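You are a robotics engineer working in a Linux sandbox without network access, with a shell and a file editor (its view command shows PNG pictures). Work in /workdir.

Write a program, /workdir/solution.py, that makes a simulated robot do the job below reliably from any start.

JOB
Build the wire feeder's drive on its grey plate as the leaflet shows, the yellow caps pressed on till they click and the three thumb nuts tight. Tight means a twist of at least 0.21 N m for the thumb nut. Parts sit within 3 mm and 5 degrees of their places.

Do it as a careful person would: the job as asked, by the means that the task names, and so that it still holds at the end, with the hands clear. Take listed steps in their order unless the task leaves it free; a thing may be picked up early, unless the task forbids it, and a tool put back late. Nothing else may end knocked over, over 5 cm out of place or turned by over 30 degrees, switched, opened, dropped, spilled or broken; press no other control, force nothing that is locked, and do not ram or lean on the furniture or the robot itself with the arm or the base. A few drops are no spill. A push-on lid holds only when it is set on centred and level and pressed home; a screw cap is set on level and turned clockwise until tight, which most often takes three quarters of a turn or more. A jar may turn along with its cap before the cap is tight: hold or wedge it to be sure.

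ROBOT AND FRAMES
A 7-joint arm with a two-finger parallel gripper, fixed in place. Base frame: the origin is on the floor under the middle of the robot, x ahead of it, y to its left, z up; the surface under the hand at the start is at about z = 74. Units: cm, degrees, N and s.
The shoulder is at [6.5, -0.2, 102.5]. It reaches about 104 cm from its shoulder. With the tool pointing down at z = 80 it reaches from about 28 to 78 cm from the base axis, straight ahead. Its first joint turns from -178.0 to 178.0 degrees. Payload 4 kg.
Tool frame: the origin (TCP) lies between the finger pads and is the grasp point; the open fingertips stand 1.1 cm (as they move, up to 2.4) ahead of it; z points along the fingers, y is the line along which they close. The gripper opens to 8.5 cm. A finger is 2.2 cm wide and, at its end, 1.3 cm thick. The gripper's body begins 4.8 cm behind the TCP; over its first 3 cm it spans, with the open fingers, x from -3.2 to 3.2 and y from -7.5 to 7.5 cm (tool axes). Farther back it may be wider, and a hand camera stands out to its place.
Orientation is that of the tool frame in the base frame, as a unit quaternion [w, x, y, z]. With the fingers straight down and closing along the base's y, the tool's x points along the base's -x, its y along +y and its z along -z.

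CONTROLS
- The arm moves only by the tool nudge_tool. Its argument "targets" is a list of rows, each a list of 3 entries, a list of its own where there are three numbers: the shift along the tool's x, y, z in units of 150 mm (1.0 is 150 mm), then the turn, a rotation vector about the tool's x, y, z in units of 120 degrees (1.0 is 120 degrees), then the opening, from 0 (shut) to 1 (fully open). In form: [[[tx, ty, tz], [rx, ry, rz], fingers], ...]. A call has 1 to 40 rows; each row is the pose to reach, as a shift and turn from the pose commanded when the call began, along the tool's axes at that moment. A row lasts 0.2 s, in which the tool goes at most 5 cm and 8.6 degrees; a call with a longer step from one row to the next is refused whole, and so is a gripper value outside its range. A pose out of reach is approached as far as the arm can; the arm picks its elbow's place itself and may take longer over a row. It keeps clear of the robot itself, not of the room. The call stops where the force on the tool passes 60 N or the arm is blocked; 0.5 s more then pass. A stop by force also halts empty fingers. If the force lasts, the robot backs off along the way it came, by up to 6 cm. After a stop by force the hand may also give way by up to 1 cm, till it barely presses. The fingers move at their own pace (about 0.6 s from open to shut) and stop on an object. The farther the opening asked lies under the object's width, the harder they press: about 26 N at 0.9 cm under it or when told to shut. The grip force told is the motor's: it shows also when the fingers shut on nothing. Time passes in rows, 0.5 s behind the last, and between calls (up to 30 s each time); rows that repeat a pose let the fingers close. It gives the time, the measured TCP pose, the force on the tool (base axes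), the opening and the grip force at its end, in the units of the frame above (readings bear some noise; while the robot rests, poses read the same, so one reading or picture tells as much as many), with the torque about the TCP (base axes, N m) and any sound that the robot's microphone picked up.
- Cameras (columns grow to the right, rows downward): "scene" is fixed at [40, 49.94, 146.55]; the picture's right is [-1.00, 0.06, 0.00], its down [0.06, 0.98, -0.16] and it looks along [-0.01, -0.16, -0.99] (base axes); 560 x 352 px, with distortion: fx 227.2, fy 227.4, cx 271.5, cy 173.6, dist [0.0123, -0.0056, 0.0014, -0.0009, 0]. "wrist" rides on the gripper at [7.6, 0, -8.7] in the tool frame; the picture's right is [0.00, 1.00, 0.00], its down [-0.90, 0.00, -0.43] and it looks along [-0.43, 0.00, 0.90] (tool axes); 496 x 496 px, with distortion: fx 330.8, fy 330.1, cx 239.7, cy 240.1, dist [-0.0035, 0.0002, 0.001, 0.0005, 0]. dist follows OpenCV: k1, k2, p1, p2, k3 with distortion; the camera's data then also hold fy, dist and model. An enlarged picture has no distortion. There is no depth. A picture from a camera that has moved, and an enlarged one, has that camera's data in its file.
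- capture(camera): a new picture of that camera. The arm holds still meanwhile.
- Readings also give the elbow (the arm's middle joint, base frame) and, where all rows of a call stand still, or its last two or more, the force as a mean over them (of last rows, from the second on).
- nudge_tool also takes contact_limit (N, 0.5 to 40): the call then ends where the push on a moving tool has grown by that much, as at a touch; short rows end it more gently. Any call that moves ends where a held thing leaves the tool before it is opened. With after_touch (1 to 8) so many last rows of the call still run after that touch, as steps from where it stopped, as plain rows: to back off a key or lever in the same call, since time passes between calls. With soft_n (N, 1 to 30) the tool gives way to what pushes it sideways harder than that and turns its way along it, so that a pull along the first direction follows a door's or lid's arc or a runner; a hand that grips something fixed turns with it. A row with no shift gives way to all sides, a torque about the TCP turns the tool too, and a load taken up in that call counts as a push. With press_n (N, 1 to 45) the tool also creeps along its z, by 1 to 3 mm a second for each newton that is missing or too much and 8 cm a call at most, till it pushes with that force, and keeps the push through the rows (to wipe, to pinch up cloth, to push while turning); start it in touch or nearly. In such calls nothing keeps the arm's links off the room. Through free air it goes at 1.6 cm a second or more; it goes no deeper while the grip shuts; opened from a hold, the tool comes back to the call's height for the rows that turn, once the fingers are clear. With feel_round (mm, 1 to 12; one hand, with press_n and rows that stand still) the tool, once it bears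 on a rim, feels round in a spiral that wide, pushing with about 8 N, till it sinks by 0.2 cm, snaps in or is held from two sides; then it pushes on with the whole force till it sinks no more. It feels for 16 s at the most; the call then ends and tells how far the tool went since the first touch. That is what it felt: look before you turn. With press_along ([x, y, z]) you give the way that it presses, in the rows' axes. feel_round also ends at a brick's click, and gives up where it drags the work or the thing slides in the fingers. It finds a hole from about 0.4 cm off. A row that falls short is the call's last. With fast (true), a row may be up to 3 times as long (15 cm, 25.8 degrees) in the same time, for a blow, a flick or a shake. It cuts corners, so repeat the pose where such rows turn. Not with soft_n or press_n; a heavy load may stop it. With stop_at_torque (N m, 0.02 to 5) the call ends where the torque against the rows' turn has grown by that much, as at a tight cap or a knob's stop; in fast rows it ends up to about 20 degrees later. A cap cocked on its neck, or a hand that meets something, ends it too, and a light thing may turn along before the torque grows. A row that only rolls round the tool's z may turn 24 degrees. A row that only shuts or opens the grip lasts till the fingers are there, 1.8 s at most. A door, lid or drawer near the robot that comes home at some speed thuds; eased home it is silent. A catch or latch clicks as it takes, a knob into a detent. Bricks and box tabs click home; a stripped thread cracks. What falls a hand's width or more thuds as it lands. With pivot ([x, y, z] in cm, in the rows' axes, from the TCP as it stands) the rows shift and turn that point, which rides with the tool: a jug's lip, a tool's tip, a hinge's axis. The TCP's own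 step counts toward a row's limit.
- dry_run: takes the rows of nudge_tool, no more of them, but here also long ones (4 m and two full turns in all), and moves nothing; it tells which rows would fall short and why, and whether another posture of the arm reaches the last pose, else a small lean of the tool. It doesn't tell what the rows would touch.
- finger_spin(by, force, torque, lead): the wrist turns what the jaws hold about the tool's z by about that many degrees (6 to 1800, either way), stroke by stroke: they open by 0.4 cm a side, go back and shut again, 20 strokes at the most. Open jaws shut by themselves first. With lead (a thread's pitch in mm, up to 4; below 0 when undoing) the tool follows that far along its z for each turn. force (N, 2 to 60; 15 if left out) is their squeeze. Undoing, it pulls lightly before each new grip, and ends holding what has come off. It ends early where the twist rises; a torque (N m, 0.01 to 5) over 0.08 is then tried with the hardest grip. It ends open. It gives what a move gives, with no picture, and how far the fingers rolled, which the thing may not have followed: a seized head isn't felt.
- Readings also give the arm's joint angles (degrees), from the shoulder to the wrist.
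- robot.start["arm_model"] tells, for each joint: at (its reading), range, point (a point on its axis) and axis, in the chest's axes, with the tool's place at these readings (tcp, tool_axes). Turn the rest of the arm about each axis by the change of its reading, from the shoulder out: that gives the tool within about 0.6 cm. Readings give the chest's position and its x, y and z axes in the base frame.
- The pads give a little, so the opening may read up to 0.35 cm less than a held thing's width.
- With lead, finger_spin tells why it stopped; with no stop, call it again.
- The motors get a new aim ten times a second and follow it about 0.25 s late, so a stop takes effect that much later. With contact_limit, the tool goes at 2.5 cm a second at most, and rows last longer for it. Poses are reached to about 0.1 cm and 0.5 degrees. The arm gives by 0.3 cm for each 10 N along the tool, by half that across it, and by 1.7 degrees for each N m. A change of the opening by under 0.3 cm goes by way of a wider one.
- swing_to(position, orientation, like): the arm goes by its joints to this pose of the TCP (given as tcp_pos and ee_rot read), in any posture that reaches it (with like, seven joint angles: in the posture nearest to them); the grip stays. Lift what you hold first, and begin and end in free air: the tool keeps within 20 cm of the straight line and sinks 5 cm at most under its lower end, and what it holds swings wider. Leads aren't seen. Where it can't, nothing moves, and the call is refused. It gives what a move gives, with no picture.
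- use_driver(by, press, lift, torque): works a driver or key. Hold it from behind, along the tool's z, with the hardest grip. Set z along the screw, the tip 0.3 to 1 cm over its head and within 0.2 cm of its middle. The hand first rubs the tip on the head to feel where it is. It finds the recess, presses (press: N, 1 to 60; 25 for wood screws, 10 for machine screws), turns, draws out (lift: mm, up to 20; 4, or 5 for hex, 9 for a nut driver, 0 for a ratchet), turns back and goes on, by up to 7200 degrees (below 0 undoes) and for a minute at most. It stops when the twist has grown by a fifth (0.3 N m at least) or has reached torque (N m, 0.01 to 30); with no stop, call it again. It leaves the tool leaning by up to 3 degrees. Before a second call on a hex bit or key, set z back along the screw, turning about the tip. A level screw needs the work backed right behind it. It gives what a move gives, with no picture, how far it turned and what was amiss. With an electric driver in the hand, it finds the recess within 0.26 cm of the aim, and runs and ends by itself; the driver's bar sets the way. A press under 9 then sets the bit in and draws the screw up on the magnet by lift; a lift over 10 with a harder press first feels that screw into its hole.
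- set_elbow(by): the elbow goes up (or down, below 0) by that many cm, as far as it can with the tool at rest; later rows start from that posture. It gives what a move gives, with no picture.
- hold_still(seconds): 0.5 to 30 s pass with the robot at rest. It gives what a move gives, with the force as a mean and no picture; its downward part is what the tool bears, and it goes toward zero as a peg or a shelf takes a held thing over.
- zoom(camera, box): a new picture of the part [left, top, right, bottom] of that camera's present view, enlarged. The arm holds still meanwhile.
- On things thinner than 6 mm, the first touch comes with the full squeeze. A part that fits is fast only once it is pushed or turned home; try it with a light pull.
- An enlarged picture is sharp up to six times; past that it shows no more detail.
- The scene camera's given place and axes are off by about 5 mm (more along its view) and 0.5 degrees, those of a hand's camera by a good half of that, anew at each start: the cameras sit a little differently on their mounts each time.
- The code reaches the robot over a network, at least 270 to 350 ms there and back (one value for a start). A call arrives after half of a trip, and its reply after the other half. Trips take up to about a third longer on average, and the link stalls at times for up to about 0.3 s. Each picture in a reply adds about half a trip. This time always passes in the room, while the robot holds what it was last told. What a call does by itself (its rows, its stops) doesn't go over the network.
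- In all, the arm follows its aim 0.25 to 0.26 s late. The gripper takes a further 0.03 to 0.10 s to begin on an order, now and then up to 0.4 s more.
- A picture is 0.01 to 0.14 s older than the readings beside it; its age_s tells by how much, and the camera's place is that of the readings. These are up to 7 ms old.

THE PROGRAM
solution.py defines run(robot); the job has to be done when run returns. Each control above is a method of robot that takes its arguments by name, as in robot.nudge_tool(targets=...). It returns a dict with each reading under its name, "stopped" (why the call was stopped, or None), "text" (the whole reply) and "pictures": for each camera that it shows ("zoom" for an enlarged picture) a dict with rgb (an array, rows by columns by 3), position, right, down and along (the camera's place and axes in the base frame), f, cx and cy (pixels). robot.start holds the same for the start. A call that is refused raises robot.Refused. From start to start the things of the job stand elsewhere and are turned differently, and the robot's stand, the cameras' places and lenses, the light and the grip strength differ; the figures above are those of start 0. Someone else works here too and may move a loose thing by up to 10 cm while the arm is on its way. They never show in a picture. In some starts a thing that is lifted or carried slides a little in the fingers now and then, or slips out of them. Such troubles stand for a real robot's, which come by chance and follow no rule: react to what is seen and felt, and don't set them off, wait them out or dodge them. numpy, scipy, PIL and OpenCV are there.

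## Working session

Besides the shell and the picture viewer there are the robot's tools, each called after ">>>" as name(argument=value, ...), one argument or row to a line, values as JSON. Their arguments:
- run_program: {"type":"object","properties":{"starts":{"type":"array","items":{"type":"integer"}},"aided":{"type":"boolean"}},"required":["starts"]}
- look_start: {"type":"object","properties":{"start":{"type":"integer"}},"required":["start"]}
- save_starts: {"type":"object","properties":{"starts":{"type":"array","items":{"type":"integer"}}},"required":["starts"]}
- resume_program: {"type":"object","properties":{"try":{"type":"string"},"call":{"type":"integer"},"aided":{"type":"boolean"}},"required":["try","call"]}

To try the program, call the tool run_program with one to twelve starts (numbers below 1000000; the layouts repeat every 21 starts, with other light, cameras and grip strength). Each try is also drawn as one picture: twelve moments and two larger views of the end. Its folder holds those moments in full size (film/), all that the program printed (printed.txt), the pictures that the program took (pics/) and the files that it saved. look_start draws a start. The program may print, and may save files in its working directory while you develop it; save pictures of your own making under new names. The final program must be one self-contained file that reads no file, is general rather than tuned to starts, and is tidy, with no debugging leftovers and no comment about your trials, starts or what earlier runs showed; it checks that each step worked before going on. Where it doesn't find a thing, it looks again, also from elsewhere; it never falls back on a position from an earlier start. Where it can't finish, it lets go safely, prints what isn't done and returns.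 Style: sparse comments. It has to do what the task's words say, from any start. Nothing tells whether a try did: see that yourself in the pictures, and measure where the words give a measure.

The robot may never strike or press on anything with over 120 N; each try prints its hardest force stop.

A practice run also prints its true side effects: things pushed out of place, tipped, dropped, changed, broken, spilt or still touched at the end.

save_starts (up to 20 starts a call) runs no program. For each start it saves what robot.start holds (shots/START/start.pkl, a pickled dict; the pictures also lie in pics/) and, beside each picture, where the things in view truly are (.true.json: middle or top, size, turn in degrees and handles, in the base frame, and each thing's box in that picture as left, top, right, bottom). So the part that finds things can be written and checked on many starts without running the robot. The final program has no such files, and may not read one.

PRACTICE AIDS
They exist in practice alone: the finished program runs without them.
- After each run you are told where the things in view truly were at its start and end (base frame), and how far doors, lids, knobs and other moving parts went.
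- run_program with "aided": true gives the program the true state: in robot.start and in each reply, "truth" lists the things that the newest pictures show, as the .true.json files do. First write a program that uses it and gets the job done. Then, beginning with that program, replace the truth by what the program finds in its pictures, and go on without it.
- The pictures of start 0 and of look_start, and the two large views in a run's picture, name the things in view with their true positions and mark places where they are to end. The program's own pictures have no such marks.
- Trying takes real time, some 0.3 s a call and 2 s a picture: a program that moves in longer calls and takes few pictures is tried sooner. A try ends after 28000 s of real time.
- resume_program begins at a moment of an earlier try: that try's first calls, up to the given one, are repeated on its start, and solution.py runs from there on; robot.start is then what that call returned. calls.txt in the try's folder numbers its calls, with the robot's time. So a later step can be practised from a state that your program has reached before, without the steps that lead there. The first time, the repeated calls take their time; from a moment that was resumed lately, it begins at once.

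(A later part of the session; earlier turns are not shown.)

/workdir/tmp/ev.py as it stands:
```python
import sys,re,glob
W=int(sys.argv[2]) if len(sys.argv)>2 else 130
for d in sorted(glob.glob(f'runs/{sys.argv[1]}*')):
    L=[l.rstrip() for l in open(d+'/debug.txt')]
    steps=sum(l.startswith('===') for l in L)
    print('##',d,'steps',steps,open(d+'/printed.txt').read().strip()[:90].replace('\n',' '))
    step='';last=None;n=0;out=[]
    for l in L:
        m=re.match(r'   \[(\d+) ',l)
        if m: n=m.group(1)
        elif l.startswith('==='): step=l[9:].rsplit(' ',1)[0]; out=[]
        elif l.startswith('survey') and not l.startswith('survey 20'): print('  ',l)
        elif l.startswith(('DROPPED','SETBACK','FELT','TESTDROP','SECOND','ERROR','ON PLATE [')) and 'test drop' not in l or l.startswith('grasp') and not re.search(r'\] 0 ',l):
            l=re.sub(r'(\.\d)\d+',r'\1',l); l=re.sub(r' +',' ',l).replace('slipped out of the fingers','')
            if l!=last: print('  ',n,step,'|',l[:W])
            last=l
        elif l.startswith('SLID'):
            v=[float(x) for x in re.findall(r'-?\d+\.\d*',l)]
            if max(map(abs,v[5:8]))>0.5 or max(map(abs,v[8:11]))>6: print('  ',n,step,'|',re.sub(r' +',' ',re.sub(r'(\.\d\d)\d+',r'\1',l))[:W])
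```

>>> run_program(
  starts=[42,44,45,47,50,52,54,55,56,57,59,61],
)

```text
start 42: the program ran to its end; ended at 1782 s after 759 calls; force stops 0; side effects: none; picture: runs/027_start42/film.png
truly, at the start (base frame, cm): brass pinion middle [18.0, 46.4, 75.3], turned 135.0 degrees; drive gear middle [18.4, 30.6, 75.0], turned -48.0 degrees; grooved drive roll middle [15.3, 52.5, 75.0], turned 62.0 degrees; drive gear middle [12.0, 63.9, 75.0], turned 81.0 degrees; grooved drive roll middle [2.5, 49.1, 75.0], turned 180.0 degrees; inlet guide middle [57.7, 32.3, 76.0], turned 118.0 degrees; centre guide middle [3.3, 60.6, 76.0], turned -34.0 degrees; outlet guide middle [7.8, 71.5, 76.0], turned 44.0 degrees; pressure arm middle [45.5, 15.7, 76.5], turned 175.0 degrees; pressure roll middle [28.0, 25.3, 75.0], turned 148.0 degrees; tension lever middle [33.9, 52.9, 75.1], turned 76.0 degrees; pressure arm middle [75.9, 12.0, 76.5], turned 43.0 degrees; pressure roll middle [45.2, 42.7, 75.0], turned 158.0 degrees; tension lever middle [63.6, 30.2, 75.1], turned 139.0 degrees; pivot bridge middle [56.7, -2.1, 74.5], turned 3.0 degrees; retaining cap middle [59.6, 17.6, 74.8], turned 67.0 degrees
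truly, at the end (base frame, cm): brass pinion middle [29.1, 31.3, 82.3], turned -165.0 degrees; drive gear middle [27.4, 35.1, 82.0], turned 12.0 degrees; grooved drive roll middle [27.4, 35.1, 84.0], turned 126.0 degrees; drive gear middle [33.0, 29.4, 82.0], turned 100.0 degrees; grooved drive roll middle [33.0, 29.4, 84.0], turned -141.0 degrees; inlet guide middle [25.8, 39.5, 83.0], turned -45.0 degrees; centre guide middle [31.6, 33.7, 83.0], turned 135.0 degrees; outlet guide middle [37.6, 27.8, 83.0], turned -45.0 degrees; pressure arm middle [30.6, 40.3, 83.5], turned -44.0 degrees; pressure roll middle [35.8, 32.2, 84.0], turned -17.0 degrees; tension lever middle [30.1, 44.7, 82.1], turned -45.0 degrees; pressure arm middle [38.2, 32.8, 83.5], turned -45.0 degrees; pressure roll middle [30.2, 37.8, 84.0], turned 173.0 degrees; tension lever middle [42.6, 32.3, 82.1], turned -45.0 degrees; pivot bridge middle [36.0, 38.0, 83.3], turned 135.0 degrees; retaining cap middle [35.7, 32.2, 85.8], turned 96.0 degrees
The drive is built: all parts are seated, both caps have clicked and the three nuts are tight.

start 44: the program ran to its end; ended at 1738 s after 764 calls; force stops 0; side effects: none; picture: runs/027_start44/film.png
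truly, at the start (base frame, cm): brass pinion middle [46.6, 57.0, 75.3], turned 148.0 degrees; drive gear middle [32.1, 30.8, 75.0], turned -119.0 degrees; grooved drive roll middle [23.9, 69.1, 75.0], turned -15.0 degrees; drive gear middle [35.2, 68.7, 75.0], turned -76.0 degrees; grooved drive roll middle [26.7, 52.9, 75.0], turned 14.0 degrees; inlet guide middle [15.5, 50.7, 76.0], turned 40.0 degrees; centre guide middle [8.0, 71.2, 76.0], turned 0.0 degrees; outlet guide middle [32.3, 56.8, 76.0], turned 1.0 degrees; pressure arm middle [49.0, 18.0, 76.5], turned 41.0 degrees; pressure roll middle [75.7, 20.3, 75.0], turned -62.0 degrees; tension lever middle [59.1, 26.7, 75.1], turned 60.0 degrees; pressure arm middle [59.2, 12.7, 76.5], turned -9.0 degrees; pressure roll middle [39.4, 21.6, 75.0], turned -83.0 degrees; tension lever middle [77.6, 6.2, 75.1], turned -117.0 degrees; pivot bridge middle [70.8, 35.4, 74.5], turned -81.0 degrees; retaining cap middle [70.6, 24.3, 74.8], turned 5.0 degrees
truly, at the end (base frame, cm): brass pinion middle [39.7, 34.8, 82.3], turned -138.0 degrees; drive gear middle [38.0, 38.6, 82.0], turned -57.0 degrees; grooved drive roll middle [43.6, 33.0, 84.0], turned 44.0 degrees; drive gear middle [43.6, 33.0, 82.0], turned 134.0 degrees; grooved drive roll middle [38.0, 38.7, 84.0], turned 79.0 degrees; inlet guide middle [36.4, 43.1, 83.0], turned -45.0 degrees; centre guide middle [42.3, 37.3, 83.0], turned 135.0 degrees; outlet guide middle [48.2, 31.3, 83.0], turned -45.0 degrees; pressure arm middle [41.3, 43.9, 83.5], turned -45.0 degrees; pressure roll middle [46.4, 35.8, 84.0], turned -31.0 degrees; tension lever middle [40.8, 48.2, 82.1], turned -46.0 degrees; pressure arm middle [48.9, 36.3, 83.5], turned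 -45.0 degrees; pressure roll middle [40.8, 41.5, 84.0], turned -68.0 degrees; tension lever middle [53.1, 35.9, 82.1], turned -44.0 degrees; pivot bridge middle [46.7, 41.6, 83.3], turned 135.0 degrees; retaining cap middle [46.4, 35.8, 85.8], turned 29.0 degrees
The drive is built: all parts are seated, both caps have clicked and the three nuts are tight.

start 45: the program ran to its end; ended at 1966 s after 830 calls; force stops 0; side effects: none; picture: runs/027_start45/film.png
truly, at the start (base frame, cm): drive gear middle [33.6, 45.8, 75.0], turned -158.0 degrees; grooved drive roll middle [35.0, 27.1, 75.0], turned 135.0 degrees; drive gear middle [22.5, 34.0, 75.0], turned -142.0 degrees; grooved drive roll middle [37.0, 18.6, 75.0], turned -12.0 degrees; inlet guide middle [43.1, 42.1, 76.0], turned 34.0 degrees; centre guide middle [21.8, 49.6, 76.0], turned -158.0 degrees; outlet guide middle [38.8, 34.6, 76.0], turned -81.0 degrees; pressure arm middle [65.9, -2.9, 76.5], turned -124.0 degrees; pressure roll middle [82.2, 1.7, 75.0], turned 142.0 degrees; tension lever middle [75.4, 11.1, 75.1], turned 176.0 degrees; pressure arm middle [78.5, -7.2, 76.5], turned 109.0 degrees; pressure roll middle [51.0, -4.9, 75.0], turned -142.0 degrees; tension lever middle [61.9, 25.0, 75.1], turned 19.0 degrees; pivot bridge middle [92.7, -10.9, 74.5], turned 143.0 degrees; retaining cap middle [45.6, 1.9, 74.8], turned 130.0 degrees; retaining cap middle [86.9, -18.8, 74.8], turned 6.0 degrees
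truly, at the end (base frame, cm): brass pinion middle [50.3, 10.0, 82.3], turned -91.0 degrees; drive gear middle [54.2, 8.2, 82.0], turned 77.0 degrees; grooved drive roll middle [54.2, 8.2, 84.0], turned 44.0 degrees; drive gear middle [48.5, 13.9, 82.0], turned 133.0 degrees; grooved drive roll middle [48.5, 13.9, 84.0], turned -28.0 degrees; inlet guide middle [47.0, 18.3, 83.0], turned -45.0 degrees; centre guide middle [52.8, 12.5, 83.0], turned 135.0 degrees; outlet guide middle [58.8, 6.5, 83.0], turned -45.0 degrees; pressure arm middle [51.9, 19.1, 83.5], turned -45.0 degrees; pressure roll middle [56.9, 11.0, 84.0], turned -176.0 degrees; tension lever middle [51.4, 23.5, 82.1], turned -45.0 degrees; pressure arm middle [59.4, 11.5, 83.5], turned -46.0 degrees; pressure roll middle [51.3, 16.7, 84.0], turned -96.0 degrees; tension lever middle [63.8, 11.0, 82.1], turned -45.0 degrees; pivot bridge middle [57.2, 16.8, 83.3], turned 135.0 degrees; retaining cap middle [51.3, 16.6, 85.8], turned 150.0 degrees
The drive is built: all parts are seated, both caps have clicked and the three nuts are tight.

start 47: the program ran to its end; ended at 1910 s after 797 calls; force stops 0; side effects: none; picture: runs/027_start47/film.png
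truly, at the start (base frame, cm): brass pinion middle [32.5, 48.7, 75.3], turned -141.0 degrees; drive gear middle [16.3, 57.2, 75.0], turned 26.0 degrees; grooved drive roll middle [23.0, 48.1, 75.0], turned -112.0 degrees; drive gear middle [6.3, 56.0, 75.0], turned -57.0 degrees; grooved drive roll middle [44.8, 64.8, 75.0], turned 174.0 degrees; inlet guide middle [65.3, 38.1, 76.0], turned -107.0 degrees; centre guide middle [47.2, 71.6, 76.0], turned -63.0 degrees; outlet guide middle [29.1, 43.5, 76.0], turned 109.0 degrees; pressure arm middle [36.9, 24.5, 76.5], turned -10.0 degrees; pressure roll middle [63.3, 7.8, 75.0], turned -50.0 degrees; tension lever middle [85.3, 27.9, 75.1], turned 144.0 degrees; pressure arm middle [69.5, 27.7, 76.5], turned 132.0 degrees; pressure roll middle [73.4, -1.5, 75.0], turned -65.0 degrees; tension lever middle [59.6, 17.8, 75.1], turned -132.0 degrees; pivot bridge middle [73.8, 8.9, 74.5], turned 97.0 degrees; retaining cap middle [76.1, 17.8, 74.8], turned -45.0 degrees
truly, at the end (base frame, cm): brass pinion middle [43.3, 31.2, 82.3], turned 99.0 degrees; drive gear middle [41.5, 35.1, 82.0], turned -74.0 degrees; grooved drive roll middle [41.5, 35.1, 84.0], turned 128.0 degrees; drive gear middle [47.1, 29.5, 82.0], turned -171.0 degrees; grooved drive roll middle [47.2, 29.5, 84.0], turned 64.0 degrees; inlet guide middle [40.0, 39.5, 83.0], turned -45.0 degrees; centre guide middle [45.8, 33.8, 83.0], turned 135.0 degrees; outlet guide middle [51.7, 27.8, 83.0], turned -45.0 degrees; pressure arm middle [44.8, 40.3, 83.5], turned -45.0 degrees; pressure roll middle [44.3, 37.8, 84.0], turned 0.0 degrees; tension lever middle [56.7, 32.3, 82.1], turned -45.0 degrees; pressure arm middle [52.4, 32.8, 83.5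], turned -45.0 degrees; pressure roll middle [49.9, 32.2, 84.0], turned -1.0 degrees; tension lever middle [44.4, 44.7, 82.1], turned -46.0 degrees; pivot bridge middle [50.2, 38.1, 83.3], turned -44.0 degrees; retaining cap middle [49.9, 32.2, 85.8], turned -26.0 degrees
The drive is built: all parts are seated, both caps have clicked and the three nuts are tight.

start 50: the program ran to its end; ended at 1612 s after 696 calls; force stops 0; side effects: none; picture: runs/027_start50/film.png
truly, at the start (base frame, cm): brass pinion middle [35.1, 38.8, 75.3], turned -176.0 degrees; drive gear middle [37.1, 24.5, 75.0], turned -133.0 degrees; grooved drive roll middle [58.5, 47.8, 75.0], turned -86.0 degrees; drive gear middle [44.1, 34.1, 75.0], turned 55.0 degrees; grooved drive roll middle [39.3, 46.1, 75.0], turned -125.0 degrees; inlet guide middle [34.0, 0.4, 76.0], turned -111.0 degrees; centre guide middle [57.0, 19.2, 76.0], turned 105.0 degrees; outlet guide middle [35.3, 13.7, 76.0], turned 46.0 degrees; pressure arm middle [43.9, -22.7, 76.5], turned 139.0 degrees; pressure roll middle [54.5, -19.9, 75.0], turned -118.0 degrees; tension lever middle [64.9, 2.5, 75.1], turned -163.0 degrees; pressure arm middle [43.7, -35.0, 76.5], turned 167.0 degrees; pressure roll middle [69.9, -31.3, 75.0], turned -127.0 degrees; tension lever middle [67.9, -42.9, 75.1], turned -63.0 degrees; pivot bridge middle [63.3, -9.9, 74.5], turned -33.0 degrees; retaining cap middle [55.3, -13.7, 74.8], turned 97.0 degrees
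truly, at the end (base frame, cm): brass pinion middle [42.7, 1.5, 82.3], turned -150.0 degrees; drive gear middle [44.2, 5.5, 82.0], turned -103.0 degrees; grooved drive roll middle [44.2, -2.5, 84.0], turned 130.0 degrees; drive gear middle [44.2, -2.5, 82.0], turned -55.0 degrees; grooved drive roll middle [44.1, 5.5, 84.0], turned -90.0 degrees; inlet guide middle [46.2, 9.7, 83.0], turned -90.0 degrees; centre guide middle [46.2, 1.5, 83.0], turned -90.0 degrees; outlet guide middle [46.2, -6.9, 83.0], turned -90.0 degrees; pressure arm middle [50.2, 6.9, 83.5], turned -90.0 degrees; pressure roll middle [48.0, 5.6, 84.0], turned -75.0 degrees; tension lever middle [52.9, 10.3, 82.1], turned -90.0 degrees; pressure arm middle [50.2, -3.8, 83.5], turned -90.0 degrees; pressure roll middle [48.1, -2.5, 84.0], turned -8.0 degrees; tension lever middle [53.0, -7.2, 82.1], turned -89.0 degrees; pivot bridge middle [52.4, 1.5, 83.3], turned 90.0 degrees; retaining cap middle [48.1, 5.6, 85.8], turned 177.0 degrees
The drive is built: all parts are seated, both caps have clicked and the three nuts are tight.

start 52: the program ran to its end; ended at 1705 s after 739 calls; force stops 0; side effects: none; picture: runs/027_start52/film.png
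truly, at the start (base frame, cm): brass pinion middle [70.8, 4.0, 75.3], turned 102.0 degrees; drive gear middle [65.0, 19.8, 75.0], turned -94.0 degrees; grooved drive roll middle [63.0, 32.1, 75.0], turned 58.0 degrees; drive gear middle [46.9, 36.4, 75.0], turned 1.0 degrees; grooved drive roll middle [55.8, 18.5, 75.0], turned 125.0 degrees; inlet guide middle [65.9, 39.0, 76.0], turned 83.0 degrees; centre guide middle [60.2, 44.0, 76.0], turned 96.0 degrees; outlet guide middle [46.8, 13.9, 76.0], turned 131.0 degrees; pressure arm middle [53.5, -23.3, 76.5], turned -103.0 degrees; pressure roll middle [56.1, -14.1, 75.0], turned 97.0 degrees; tension lever middle [47.8, -0.3, 75.1], turned 179.0 degrees; pressure arm middle [61.3, -36.9, 76.5], turned 7.0 degrees; pressure roll middle [74.1, -6.1, 75.0], turned 22.0 degrees; tension lever middle [46.2, -21.3, 75.1], turned -177.0 degrees; pivot bridge middle [71.2, -13.5, 74.5], turned 33.0 degrees; retaining cap middle [68.6, -20.8, 74.8], turned 10.0 degrees
truly, at the end (base frame, cm): brass pinion middle [52.7, 1.5, 82.3], turned -3.0 degrees; drive gear middle [54.2, 5.5, 82.0], turned -69.0 degrees; grooved drive roll middle [54.1, -2.5, 84.0], turned -67.0 degrees; drive gear middle [54.2, -2.5, 82.0], turned -114.0 degrees; grooved drive roll middle [54.1, 5.5, 84.0], turned 95.0 degrees; inlet guide middle [56.2, 9.7, 83.0], turned -90.0 degrees; centre guide middle [56.2, 1.5, 83.0], turned 90.0 degrees; outlet guide middle [56.2, -6.9, 83.0], turned -90.0 degrees; pressure arm middle [60.2, 6.8, 83.5], turned -90.0 degrees; pressure roll middle [58.1, 5.5, 84.0], turned 172.0 degrees; tension lever middle [63.0, 10.3, 82.1], turned -90.0 degrees; pressure arm middle [60.2, -3.8, 83.5], turned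 -90.0 degrees; pressure roll middle [58.0, -2.4, 84.0], turned 21.0 degrees; tension lever middle [62.9, -7.3, 82.1], turned -90.0 degrees; pivot bridge middle [62.4, 1.5, 83.3], turned 90.0 degrees; retaining cap middle [58.1, 5.5, 85.8], turned 30.0 degrees
The drive is built: all parts are seated, both caps have clicked and the three nuts are tight.

start 54: the program ran to its end; ended at 1784 s after 747 calls; force stops 0; side effects: none; picture: runs/027_start54/film.png
truly, at the start (base frame, cm): brass pinion middle [10.2, 61.8, 75.3], turned -138.0 degrees; drive gear middle [29.8, 60.3, 75.0], turned 8.0 degrees; grooved drive roll middle [21.6, 73.9, 75.0], turned 149.0 degrees; drive gear middle [42.6, 57.7, 75.0], turned 18.0 degrees; grooved drive roll middle [37.0, 69.3, 75.0], turned -84.0 degrees; inlet guide middle [32.5, 43.4, 76.0], turned -5.0 degrees; centre guide middle [54.9, 43.9, 76.0], turned -44.0 degrees; outlet guide middle [15.0, 52.9, 76.0], turned 20.0 degrees; pressure arm middle [64.4, 29.0, 76.5], turned -132.0 degrees; pressure roll middle [58.1, 47.6, 75.0], turned -76.0 degrees; tension lever middle [85.0, 27.7, 75.1], turned 19.0 degrees; pressure arm middle [67.9, 7.0, 76.5], turned 40.0 degrees; pressure roll middle [51.3, 10.4, 75.0], turned 52.0 degrees; tension lever middle [82.8, 8.7, 75.1], turned 150.0 degrees; pivot bridge middle [58.5, 19.6, 74.5], turned -54.0 degrees; retaining cap middle [68.1, 22.0, 74.8], turned 19.0 degrees
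truly, at the end (base frame, cm): brass pinion middle [43.2, 31.2, 82.3], turned 87.0 degrees; drive gear middle [47.1, 29.5, 82.0], turned -97.0 degrees; grooved drive roll middle [47.2, 29.5, 84.0], turned -156.0 degrees; drive gear middle [41.4, 35.1, 82.0], turned -63.0 degrees; grooved drive roll middle [41.5, 35.1, 84.0], turned -4.0 degrees; inlet guide middle [39.9, 39.5, 83.0], turned -45.0 degrees; centre guide middle [45.7, 33.7, 83.0], turned 135.0 degrees; outlet guide middle [51.7, 27.8, 83.0], turned -45.0 degrees; pressure arm middle [44.8, 40.3, 83.5], turned -45.0 degrees; pressure roll middle [44.2, 37.9, 84.0], turned -90.0 degrees; tension lever middle [44.3, 44.7, 82.1], turned -46.0 degrees; pressure arm middle [52.3, 32.8, 83.5], turned -45.0 degrees; pressure roll middle [49.9, 32.2, 84.0], turned 82.0 degrees; tension lever middle [56.7, 32.2, 82.1], turned -45.0 degrees; pivot bridge middle [50.1, 38.1, 83.3], turned -44.0 degrees; retaining cap middle [44.2, 37.9, 85.8], turned 49.0 degrees
The drive is built: all parts are seated, both caps have clicked and the three nuts are tight.

start 55: the program ran to its end; ended at 1808 s after 769 calls; force stops 0; side effects: none; picture: runs/027_start55/film.png
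truly, at the start (base frame, cm): brass pinion middle [9.7, 55.6, 75.3], turned -7.0 degrees; drive gear middle [13.3, 76.5, 75.0], turned 117.0 degrees; grooved drive roll middle [26.0, 53.0, 75.0], turned -175.0 degrees; drive gear middle [7.8, 71.1, 75.0], turned -140.0 degrees; grooved drive roll middle [31.3, 59.8, 75.0], turned 165.0 degrees; inlet guide middle [18.8, 48.2, 76.0], turned 53.0 degrees; centre guide middle [53.4, 52.6, 76.0], turned 170.0 degrees; outlet guide middle [24.7, 69.1, 76.0], turned 29.0 degrees; pressure arm middle [46.1, 20.6, 76.5], turned 38.0 degrees; pressure roll middle [61.4, 15.7, 75.0], turned 88.0 degrees; tension lever middle [55.1, 28.6, 75.1], turned -37.0 degrees; pressure arm middle [67.9, 26.3, 76.5], turned -98.0 degrees; pressure roll middle [30.5, 36.6, 75.0], turned -95.0 degrees; tension lever middle [79.7, 7.2, 75.1], turned 125.0 degrees; pivot bridge middle [81.6, 24.7, 74.5], turned -51.0 degrees; retaining cap middle [67.5, 39.9, 74.8], turned -84.0 degrees
truly, at the end (base frame, cm): brass pinion middle [36.2, 38.3, 82.3], turned 38.0 degrees; drive gear middle [40.1, 36.5, 82.0], turned 141.0 degrees; grooved drive roll middle [34.4, 42.2, 84.0], turned 153.0 degrees; drive gear middle [34.4, 42.2, 82.0], turned -110.0 degrees; grooved drive roll middle [40.1, 36.5, 84.0], turned 40.0 degrees; inlet guide middle [32.9, 46.6, 83.0], turned -45.0 degrees; centre guide middle [38.7, 40.8, 83.0], turned 135.0 degrees; outlet guide middle [44.6, 34.9, 83.0], turned -45.0 degrees; pressure arm middle [37.7, 47.4, 83.5], turned -45.0 degrees; pressure roll middle [42.8, 39.3, 84.0], turned 119.0 degrees; tension lever middle [37.2, 51.8, 82.1], turned -45.0 degrees; pressure arm middle [45.2, 39.8, 83.5],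 turned -45.0 degrees; pressure roll middle [37.1, 44.9, 84.0], turned -80.0 degrees; tension lever middle [49.7, 39.3, 82.1], turned -45.0 degrees; pivot bridge middle [43.1, 45.1, 83.3], turned -45.0 degrees; retaining cap middle [42.8, 39.3, 85.8], turned -69.0 degrees
The drive is built: all parts are seated, both caps have clicked and the three nuts are tight.

start 56: the program ran to its end; ended at 1809 s after 797 calls; force stops 0; side effects: none; picture: runs/027_start56/film.png
truly, at the start (base frame, cm): brass pinion middle [25.6, 62.7, 75.3], turned -48.0 degrees; drive gear middle [20.8, 70.3, 75.0], turned 104.0 degrees; grooved drive roll middle [16.6, 57.3, 75.0], turned 69.0 degrees; drive gear middle [16.1, 77.1, 75.0], turned 49.0 degrees; grooved drive roll middle [1.6, 66.9, 75.0], turned -176.0 degrees; inlet guide middle [35.7, 70.5, 76.0], turned 12.0 degrees; centre guide middle [10.6, 62.2, 76.0], turned -78.0 degrees; outlet guide middle [2.9, 77.0, 76.0], turned -32.0 degrees; pressure arm middle [26.4, 37.9, 76.5], turned -60.0 degrees; pressure roll middle [55.1, 14.9, 75.0], turned -43.0 degrees; tension lever middle [52.9, 26.8, 75.1], turned 28.0 degrees; pressure arm middle [68.6, 6.1, 76.5], turned -96.0 degrees; pressure roll middle [61.5, 17.7, 75.0], turned 116.0 degrees; tension lever middle [61.5, 33.5, 75.1], turned 59.0 degrees; pivot bridge middle [55.1, 40.7, 74.5], turned -15.0 degrees; retaining cap middle [47.7, 58.6, 74.8], turned -67.0 degrees
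truly, at the end (base frame, cm): brass pinion middle [32.7, 41.8, 82.3], turned 7.0 degrees; drive gear middle [30.9, 45.7, 82.0], turned 149.0 degrees; grooved drive roll middle [30.9, 45.7, 84.0], turned 133.0 degrees; drive gear middle [36.5, 40.0, 82.0], turned 72.0 degrees; grooved drive roll middle [36.6, 40.0, 84.0], turned -136.0 degrees; inlet guide middle [29.4, 50.1, 83.0], turned -45.0 degrees; centre guide middle [35.2, 44.4, 83.0], turned 135.0 degrees; outlet guide middle [41.1, 38.3, 83.0], turned -45.0 degrees; pressure arm middle [34.2, 50.9, 83.5], turned -45.0 degrees; pressure roll middle [33.6, 48.5, 84.0], turned -13.0 degrees; tension lever middle [33.7, 55.3, 82.1], turned -45.0 degrees; pressure arm middle [41.7, 43.4, 83.5], turned -45.0 degrees; pressure roll middle [39.3, 42.9, 84.0], turned 146.0 degrees; tension lever middle [46.2, 42.9, 82.1], turned -45.0 degrees; pivot bridge middle [39.5, 48.7, 83.3], turned 135.0 degrees; retaining cap middle [33.6, 48.5, 85.8], turned -67.0 degrees
The drive is built: all parts are seated, both caps have clicked and the three nuts are tight.

start 57: the program ran to its end; ended at 1852 s after 790 calls; force stops 0; side effects: none; picture: runs/027_start57/film.png
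truly, at the start (base frame, cm): brass pinion middle [55.0, 33.8, 75.3], turned 94.0 degrees; drive gear middle [68.3, 37.3, 75.0], turned 33.0 degrees; grooved drive roll middle [38.0, 29.5, 75.0], turned -105.0 degrees; drive gear middle [48.8, 54.1, 75.0], turned -160.0 degrees; grooved drive roll middle [36.9, 54.7, 75.0], turned 127.0 degrees; inlet guide middle [63.6, 10.3, 76.0], turned -160.0 degrees; centre guide middle [34.5, 18.3, 76.0], turned -79.0 degrees; outlet guide middle [67.8, 56.5, 76.0], turned -89.0 degrees; pressure arm middle [42.4, -10.9, 76.5], turned -91.0 degrees; pressure roll middle [52.9, -7.3, 75.0], turned 135.0 degrees; tension lever middle [61.9, -1.7, 75.1], turned 139.0 degrees; pressure arm middle [43.9, -26.1, 76.5], turned -142.0 degrees; pressure roll middle [59.2, -39.0, 75.0], turned 11.0 degrees; tension lever middle [73.3, -22.2, 75.1], turned 91.0 degrees; pivot bridge middle [37.2, 8.3, 74.5], turned -40.0 degrees; retaining cap middle [33.8, -14.1, 74.8], turned -25.0 degrees
truly, at the end (base frame, cm): brass pinion middle [42.7, 11.5, 82.3], turned 154.0 degrees; drive gear middle [44.2, 15.5, 82.0], turned 83.0 degrees; grooved drive roll middle [44.2, 15.5, 84.0], turned -55.0 degrees; drive gear middle [44.2, 7.5, 82.0], turned -140.0 degrees; grooved drive roll middle [44.1, 7.5, 84.0], turned -28.0 degrees; inlet guide middle [46.2, 19.7, 83.0], turned -90.0 degrees; centre guide middle [46.2, 11.5, 83.0], turned -90.0 degrees; outlet guide middle [46.2, 3.1, 83.0], turned -90.0 degrees; pressure arm middle [50.1, 16.9, 83.5], turned -90.0 degrees; pressure roll middle [48.1, 15.5, 84.0], turned 150.0 degrees; tension lever middle [53.0, 20.3, 82.1], turned -90.0 degrees; pressure arm middle [50.2, 6.1,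 83.5], turned -90.0 degrees; pressure roll middle [48.0, 7.5, 84.0], turned 48.0 degrees; tension lever middle [53.0, 2.7, 82.1], turned -89.0 degrees; pivot bridge middle [52.4, 11.5, 83.3], turned 90.0 degrees; retaining cap middle [48.0, 15.5, 85.8], turned 28.0 degrees
The drive is built: all parts are seated, both caps have clicked and the three nuts are tight.

start 59: the program ran to its end; ended at 1758 s after 747 calls; force stops 0; side effects: none; picture: runs/027_start59/film.png
truly, at the start (base frame, cm): brass pinion middle [44.2, 15.8, 75.3], turned -54.0 degrees; drive gear middle [53.1, 36.5, 75.0], turned 75.0 degrees; grooved drive roll middle [75.9, 13.6, 75.0], turned 105.0 degrees; drive gear middle [61.8, 37.9, 75.0], turned 131.0 degrees; grooved drive roll middle [49.3, 54.4, 75.0], turned 174.0 degrees; inlet guide middle [58.9, 26.4, 76.0], turned -66.0 degrees; centre guide middle [46.3, 29.2, 76.0], turned 137.0 degrees; outlet guide middle [75.7, 28.6, 76.0], turned 116.0 degrees; pressure arm middle [51.8, -8.4, 76.5], turned -83.0 degrees; pressure roll middle [46.9, 2.5, 75.0], turned -2.0 degrees; tension lever middle [81.3, -15.7, 75.1], turned 68.0 degrees; pressure arm middle [50.2, -29.1, 76.5], turned 86.0 degrees; pressure roll middle [67.2, -11.2, 75.0], turned -8.0 degrees; tension lever middle [74.6, -40.0, 75.1], turned 65.0 degrees; pivot bridge middle [64.5, -35.4, 74.5], turned -152.0 degrees; retaining cap middle [61.3, -24.0, 74.8], turned -89.0 degrees
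truly, at the end (base frame, cm): brass pinion middle [52.7, 11.5, 82.3], turned 1.0 degrees; drive gear middle [54.1, 15.5, 82.0], turned 105.0 degrees; grooved drive roll middle [54.1, 15.5, 84.0], turned -175.0 degrees; drive gear middle [54.1, 7.5, 82.0], turned 167.0 degrees; grooved drive roll middle [54.2, 7.5, 84.0], turned 39.0 degrees; inlet guide middle [56.2, 19.7, 83.0], turned -90.0 degrees; centre guide middle [56.2, 11.5, 83.0], turned -90.0 degrees; outlet guide middle [56.2, 3.1, 83.0], turned -90.0 degrees; pressure arm middle [60.1, 16.9, 83.5], turned -90.0 degrees; pressure roll middle [58.1, 15.5, 84.0], turned -167.0 degrees; tension lever middle [63.0, 20.2, 82.1], turned -91.0 degrees; pressure arm middle [60.2, 6.1, 83.5], turned -90.0 degrees; pressure roll middle [58.2, 7.5, 84.0], turned 8.0 degrees; tension lever middle [63.0, 2.7, 82.1], turned -89.0 degrees; pivot bridge middle [62.4, 11.5, 83.3], turned -89.0 degrees; retaining cap middle [58.2, 7.5, 85.8], turned -50.0 degrees
The drive is built: all parts are seated, both caps have clicked and the three nuts are tight.

start 61: the program ran to its end; ended at 1756 s after 767 calls; force stops 0; side effects: none; picture: runs/027_start61/film.png
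truly, at the start (base frame, cm): brass pinion middle [12.9, 47.8, 75.3], turned -159.0 degrees; drive gear middle [27.8, 65.7, 75.0], turned -13.0 degrees; grooved drive roll middle [19.0, 60.5, 75.0], turned -45.0 degrees; drive gear middle [23.2, 52.8, 75.0], turned -59.0 degrees; grooved drive roll middle [30.0, 56.7, 75.0], turned 116.0 degrees; inlet guide middle [62.1, 45.4, 76.0], turned 143.0 degrees; centre guide middle [39.4, 76.8, 76.0], turned -126.0 degrees; outlet guide middle [8.4, 69.4, 76.0], turned -117.0 degrees; pressure arm middle [59.5, 15.4, 76.5], turned -127.0 degrees; pressure roll middle [37.7, 22.3, 75.0], turned 120.0 degrees; tension lever middle [53.7, 28.3, 75.1], turned 64.0 degrees; pressure arm middle [64.3, 2.6, 76.5], turned -120.0 degrees; pressure roll middle [79.1, 17.5, 75.0], turned -175.0 degrees; tension lever middle [49.0, 50.8, 75.1], turned 63.0 degrees; pivot bridge middle [69.0, 32.6, 74.5], turned -140.0 degrees; retaining cap middle [61.0, 36.4, 74.8], turned -132.0 degrees
truly, at the end (base frame, cm): brass pinion middle [36.2, 38.2, 82.3], turned 86.0 degrees; drive gear middle [40.1, 36.5, 82.0], turned 23.0 degrees; grooved drive roll middle [40.0, 36.5, 84.0], turned 10.0 degrees; drive gear middle [34.4, 42.1, 82.0], turned -19.0 degrees; grooved drive roll middle [34.4, 42.2, 84.0], turned 154.0 degrees; inlet guide middle [32.9, 46.6, 83.0], turned -44.0 degrees; centre guide middle [38.7, 40.8, 83.0], turned 135.0 degrees; outlet guide middle [44.6, 34.8, 83.0], turned -45.0 degrees; pressure arm middle [37.7, 47.4, 83.5], turned -45.0 degrees; pressure roll middle [37.2, 45.0, 84.0], turned 135.0 degrees; tension lever middle [37.2, 51.8, 82.1], turned -45.0 degrees; pressure arm middle [45.3, 39.8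, 83.5], turned -45.0 degrees; pressure roll middle [42.8, 39.2, 84.0], turned -151.0 degrees; tension lever middle [49.7, 39.3, 82.1], turned -45.0 degrees; pivot bridge middle [43.1, 45.1, 83.3], turned -45.0 degrees; retaining cap middle [37.2, 44.9, 85.8], turned -108.0 degrees
The drive is built: all parts are seated, both caps have clicked and the three nuts are tight.
```

```bash
cd /workdir && ls && ls runs | tail -5 && python3 tmp/ev.py 027 2>&1 | tail -60
```

```text
base.py
build.sh
dev.py
dev_fit.py
dev_hand.py
lib.py
mont.py
pics
runs
shots
solution.py
src
src_v1
start0
tmp
027_start55
027_start56
027_start57
027_start59
027_start61
## runs/027_start42 steps 20 The drive is built: all parts are seated, both caps have clicked and the three nuts are ti
   199 outlet guide | FELT [ 0.2 -0.2 0.2]
   205 outlet guide | FELT [ 0.1 -0.2 0.2]
   211 outlet guide | FELT [ 0.3 -0.2 0.2]
   211 outlet guide | SETBACK the outlet guide didn't go on
   297 red arm | SLID [-0.09 0.08 0.00] 0.61 0.89 free [ 0.02 -0.00 0.50] [-0.25 4.79 0.13] 0.91
   340 bridge | DROPPED the bridge  [19.2 5.7 2.3]
## runs/027_start44 steps 20 The drive is built: all parts are seated, both caps have clicked and the three nuts are ti
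   59 gear | DROPPED the fingers missed the gear [ -2.5 -11.6 -0.6]
   462 cap | FELT [0.0 0.0 0.0]
   705 nut | FELT [-0.0 -0.0 0.7]
## runs/027_start45 steps 20 The drive is built: all parts are seated, both caps have clicked and the three nuts are ti
   111 gear | DROPPED the gear  [-28.7 3.7 2.5]
   238 outlet guide | FELT [ 0.1 -0.2 0.1]
   275 drive roll | DROPPED the drive roll  [-22.9 -2.3 -1.5]
## runs/027_start47 steps 20 The drive is built: all parts are seated, both caps have clicked and the three nuts are ti
   107 pinion | DROPPED the pinion  [-19.9 1.1 -0.5]
   367 pressure roll | DROPPED the pressure roll  [13.4 7.4 7.7]
   406 pressure roll | DROPPED the pressure roll  [10.3 5.8 9.3]
## runs/027_start50 steps 20 The drive is built: all parts are seated, both caps have clicked and the three nuts are ti
   176 outlet guide | SLID [-0.11 -0.01 0.00] 0.38 0.7 free [ 0.00 -0.05 0.71] [ 0.91 -2.14 -0.30] 0.86
   181 outlet guide | FELT [ 0.0 -0.2 0.0]
   305 pressure roll | DROPPED the fingers missed the pressure roll [21.5 8.8 0.1]
## runs/027_start52 steps 20 The drive is built: all parts are seated, both caps have clicked and the three nuts are ti
   148 inlet guide | FELT [ 0.0 -0.1 0.0]
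## runs/027_start54 steps 20 The drive is built: all parts are seated, both caps have clicked and the three nuts are ti
## runs/027_start55 steps 20 The drive is built: all parts are seated, both caps have clicked and the three nuts are ti
   188 centre guide | FELT [-0.1 -0.0 0.0]
   364 pressure roll | SLID [0.07 0.00 0.03] 0.87 1.0 free [-0.19 0. -0.06] [ 0.08 -13.56 0.01] 0.58
## runs/027_start56 steps 20 The drive is built: all parts are seated, both caps have clicked and the three nuts are ti
   202 centre guide | FELT [ 0.0 0.0 -0.0]
   300 red arm | SLID [-0.12 0.05 0.01] 0.55 1.0 free [-0.49 -0.02 0.37] [ 1.01 -10.17 0.58 ] 0.91
   605 nut | SLID [-0.00 0.02 0.03] 0.72 1.0 free [ 0.47 0.00 -0.78] [ 0.10 -8.86 0.00] 0.59
   698 nut | DROPPED the fingers missed the nut [-39.8 16.5 -0.6]
## runs/027_start57 steps 20 The drive is built: all parts are seated, both caps have clicked and the three nuts are ti
   256 drive roll | FELT [-0.0 -0.1 0.0]
   315 bridge | SLID [ 0.11 -0.07 0.00] 0.35 1.0 free [-0.74 -0.00 0.89] [ 0.15 -25.66 0.61] 1.0
   374 pressure roll | DROPPED the pressure roll  [22.9 13.0 -0.2]
   392 pressure roll | DROPPED the pressure roll  [17.0 16.5 2.0]
## runs/027_start59 steps 20 The drive is built: all parts are seated, both caps have clicked and the three nuts are ti
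   319 bridge | FELT [-0.0 0.0 0.0]
   421 lever | SLID [-0.16 0.01 -0.00] 0.84 1.0 free [-0.55 -0.00 0.63] [ 0.17 -3.65 0.56] 0.9
   668 nut | SLID [0.01 0.01 0.02] 0.67 1.0 free [ 0.42 0.00 -0.56] [-0.23 -4.21 -0.00] 0.56
## runs/027_start61 steps 20 The drive is built: all parts are seated, both caps have clicked and the three nuts are ti
   149 inlet guide | FELT [ 0.0 -0.2 0.0]
```

```bash
cd /workdir; cat build.sh
```

```text
#!/bin/sh
# usage: build.sh [extra files...] ; concatenates src modules. Without extras the note*() lines are stripped (final program).
cd /workdir
python3 - "$@" <<'PY'
import glob,sys,re
lib='\n\n\n'.join(open(f).read().strip('\n') for f in sorted(glob.glob('src/[a-z]_*.py')))+'\n'
clean=''.join(l for l in lib.splitlines(True) if not re.match(r'\s+note(_\w+)?\(',l))
open('lib.py','w').write(clean)
open('solution.py','w').write(lib+''.join('\n\n'+open(f).read() for f in sys.argv[1:]) if sys.argv[1:] else clean)
PY
```

```bash
cd /workdir
grep -h -i "twist" runs/027_start*/debug.txt | cut -c1-150 | head -50; ls runs/027_start42 | head -20
```

```text
twists 2160 0.10984291822358577 [0.0, 0.22, 0.21, 0.31, 0.29, 0.37]
twists 2200 0.0770863767691197 [0.0, 0.17, 0.21, 0.27, 0.14, 0.19, 0.29, 0.33]
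twists 2200 0.22099091006370775 [0.0, 0.17, 0.17, 0.21, 0.23, 0.22, 0.3, 0.37]
twists 2200 0.09817920282955873 [0.0, 0.33, 0.39]
twists 2200 0.08657621833494325 [0.0, 0.08, 0.13, 0.16, 0.14, 0.18, 0.3, 0.32]
twists 2200 0.16749951410544672 [0.0, 0.07, 0.15, 0.15, 0.27, 0.31, 0.34]
twists 2160 0.10882532507357603 [0.0, 0.27, 0.26, 0.48]
twists 2170 0.09674230725680025 [0.0, 0.08, 0.08, 0.09, 0.15, 0.26, 0.31, 0.21, 0.25, 0.21, 0.29, 0.38]
twists 2200 0.1959388014474286 [0.0, 0.27, 0.19, 0.19, 0.25, 0.3, 0.41]
twists 2200 0.11512070857107239 [0.0, 0.08, 0.21, 0.19, 0.23, 0.19, 0.34, 0.37]
twists 2280 0.0968682423172488 [0.0, 0.12, 0.16, 0.07, 0.13, 0.17, 0.24, 0.32, 0.28, 0.37]
twists 2200 0.21999746968183165 [0.0, 0.08, 0.14, 0.16, 0.25, 0.26, 0.24, 0.21, 0.18, 0.14, 0.02, 0.07, 0.23, 0.26, 0.32, 0.38]
twists 2280 0.07432369983342041 [0.0, 0.09, 0.03, 0.16, 0.12, 0.21, 0.24, 0.25, 0.28, 0.36]
twists 2200 0.10217781621495027 [0.0, 0.03, 0.05, 0.11, 0.12, 0.17, 0.17, 0.14, 0.14, 0.06, 0.14, 0.09, 0.26, 0.21, 0.35, 0.35]
twists 2200 0.19951185611582223 [0.0, 0.18, 0.21, 0.21, 0.24, 0.37, 0.31]
twists 2200 0.08524438174989094 [0.0, 0.09, 0.03, 0.18, 0.13, 0.25, 0.11, 0.33, 0.36]
twists 2200 0.10414533245460979 [0.0, 0.05, 0.09, 0.12, 0.18, 0.16, 0.17, 0.29, 0.24, 0.29, 0.29, 0.42]
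twists 2200 0.18282126096953566 [0.0, 0.25, 0.15, 0.13, 0.26, 0.29, 0.33]
twists 2200 0.08816142359153226 [0.0, 0.16, 0.21, 0.24, 0.28, 0.28, 0.36]
twists 2185 0.09514064979571615 [0.0, 0.17, 0.14, 0.14, 0.15, 0.36, 0.41]
twists 2200 0.1999696195712517 [0.0, 0.07, 0.18, 0.06, 0.2, 0.06, 0.27, 0.21, 0.54]
twists 2185 0.1434312880854303 [0.0, 0.12, 0.17, 0.15, 0.32, 0.37]
twists 2200 0.10721964253102391 [0.0, 0.09, 0.13, 0.29, 0.26, 0.36]
twists 2100 0.24040850762163257 [0.0, 0.14, 0.17, 0.13, 0.24, 0.27, 0.26, 0.31, 0.36]
twists 2160 0.09946565489047396 [0.0, 0.14, 0.19, 0.23, 0.2, 0.21, 0.14, 0.07, 0.2, 0.31, 0.35]
twists 2185 0.1274442716600173 [0.0, 0.18, 0.19, 0.12, 0.15, 0.17, 0.28, 0.33, 0.26, 0.39]
twists 2200 0.21843576853821678 [0.0, 0.11, 0.15, 0.29, 0.4]
twists 2125 0.10469927272487953 [0.0, 0.1, 0.12, 0.16, 0.19, 0.24, 0.27, 0.27, 0.2, 0.21, 0.2, 0.07, 0.13, 0.32, 0.36]
twists 2185 0.1090947865916188 [0.0, 0.11, 0.26, 0.25, 0.25, 0.37]
twists 2200 0.19602667170048282 [0.0, 0.07, 0.05, 0.13, 0.13, 0.14, 0.15, 0.19, 0.23, 0.18, 0.22, 0.08, 0.01, 0.26, 0.19, 0.27, 0.44]
twists 2125 0.11178313770530962 [0.0, 0.3, 0.34]
twists 2185 0.0921210384153919 [0.0, 0.05, 0.18, 0.12, 0.17, 0.3, 0.31, 0.33]
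twists 2200 0.19161885058132389 [0.0, 0.11, 0.26, 0.25, 0.29, 0.38]
twists 2185 0.06277755073610754 [0.0, 0.19, 0.14, 0.04, 0.18, 0.2, 0.24, 0.22, 0.22, 0.35, 0.39]
twists 2200 0.10908622187899943 [0.0, -0.04, 0.04, 0.1, 0.1, 0.13, 0.22, 0.2, 0.21, 0.19, 0.19, 0.12, 0.09, 0.06, 0.22, 0.27, 0.32, 0.37]
twists 2200 0.20332151303530854 [0.0, 0.22, 0.35, 0.31]
calls.txt
debug.txt
film
film.png
log.pkl
pics
printed.txt
solution.py
```

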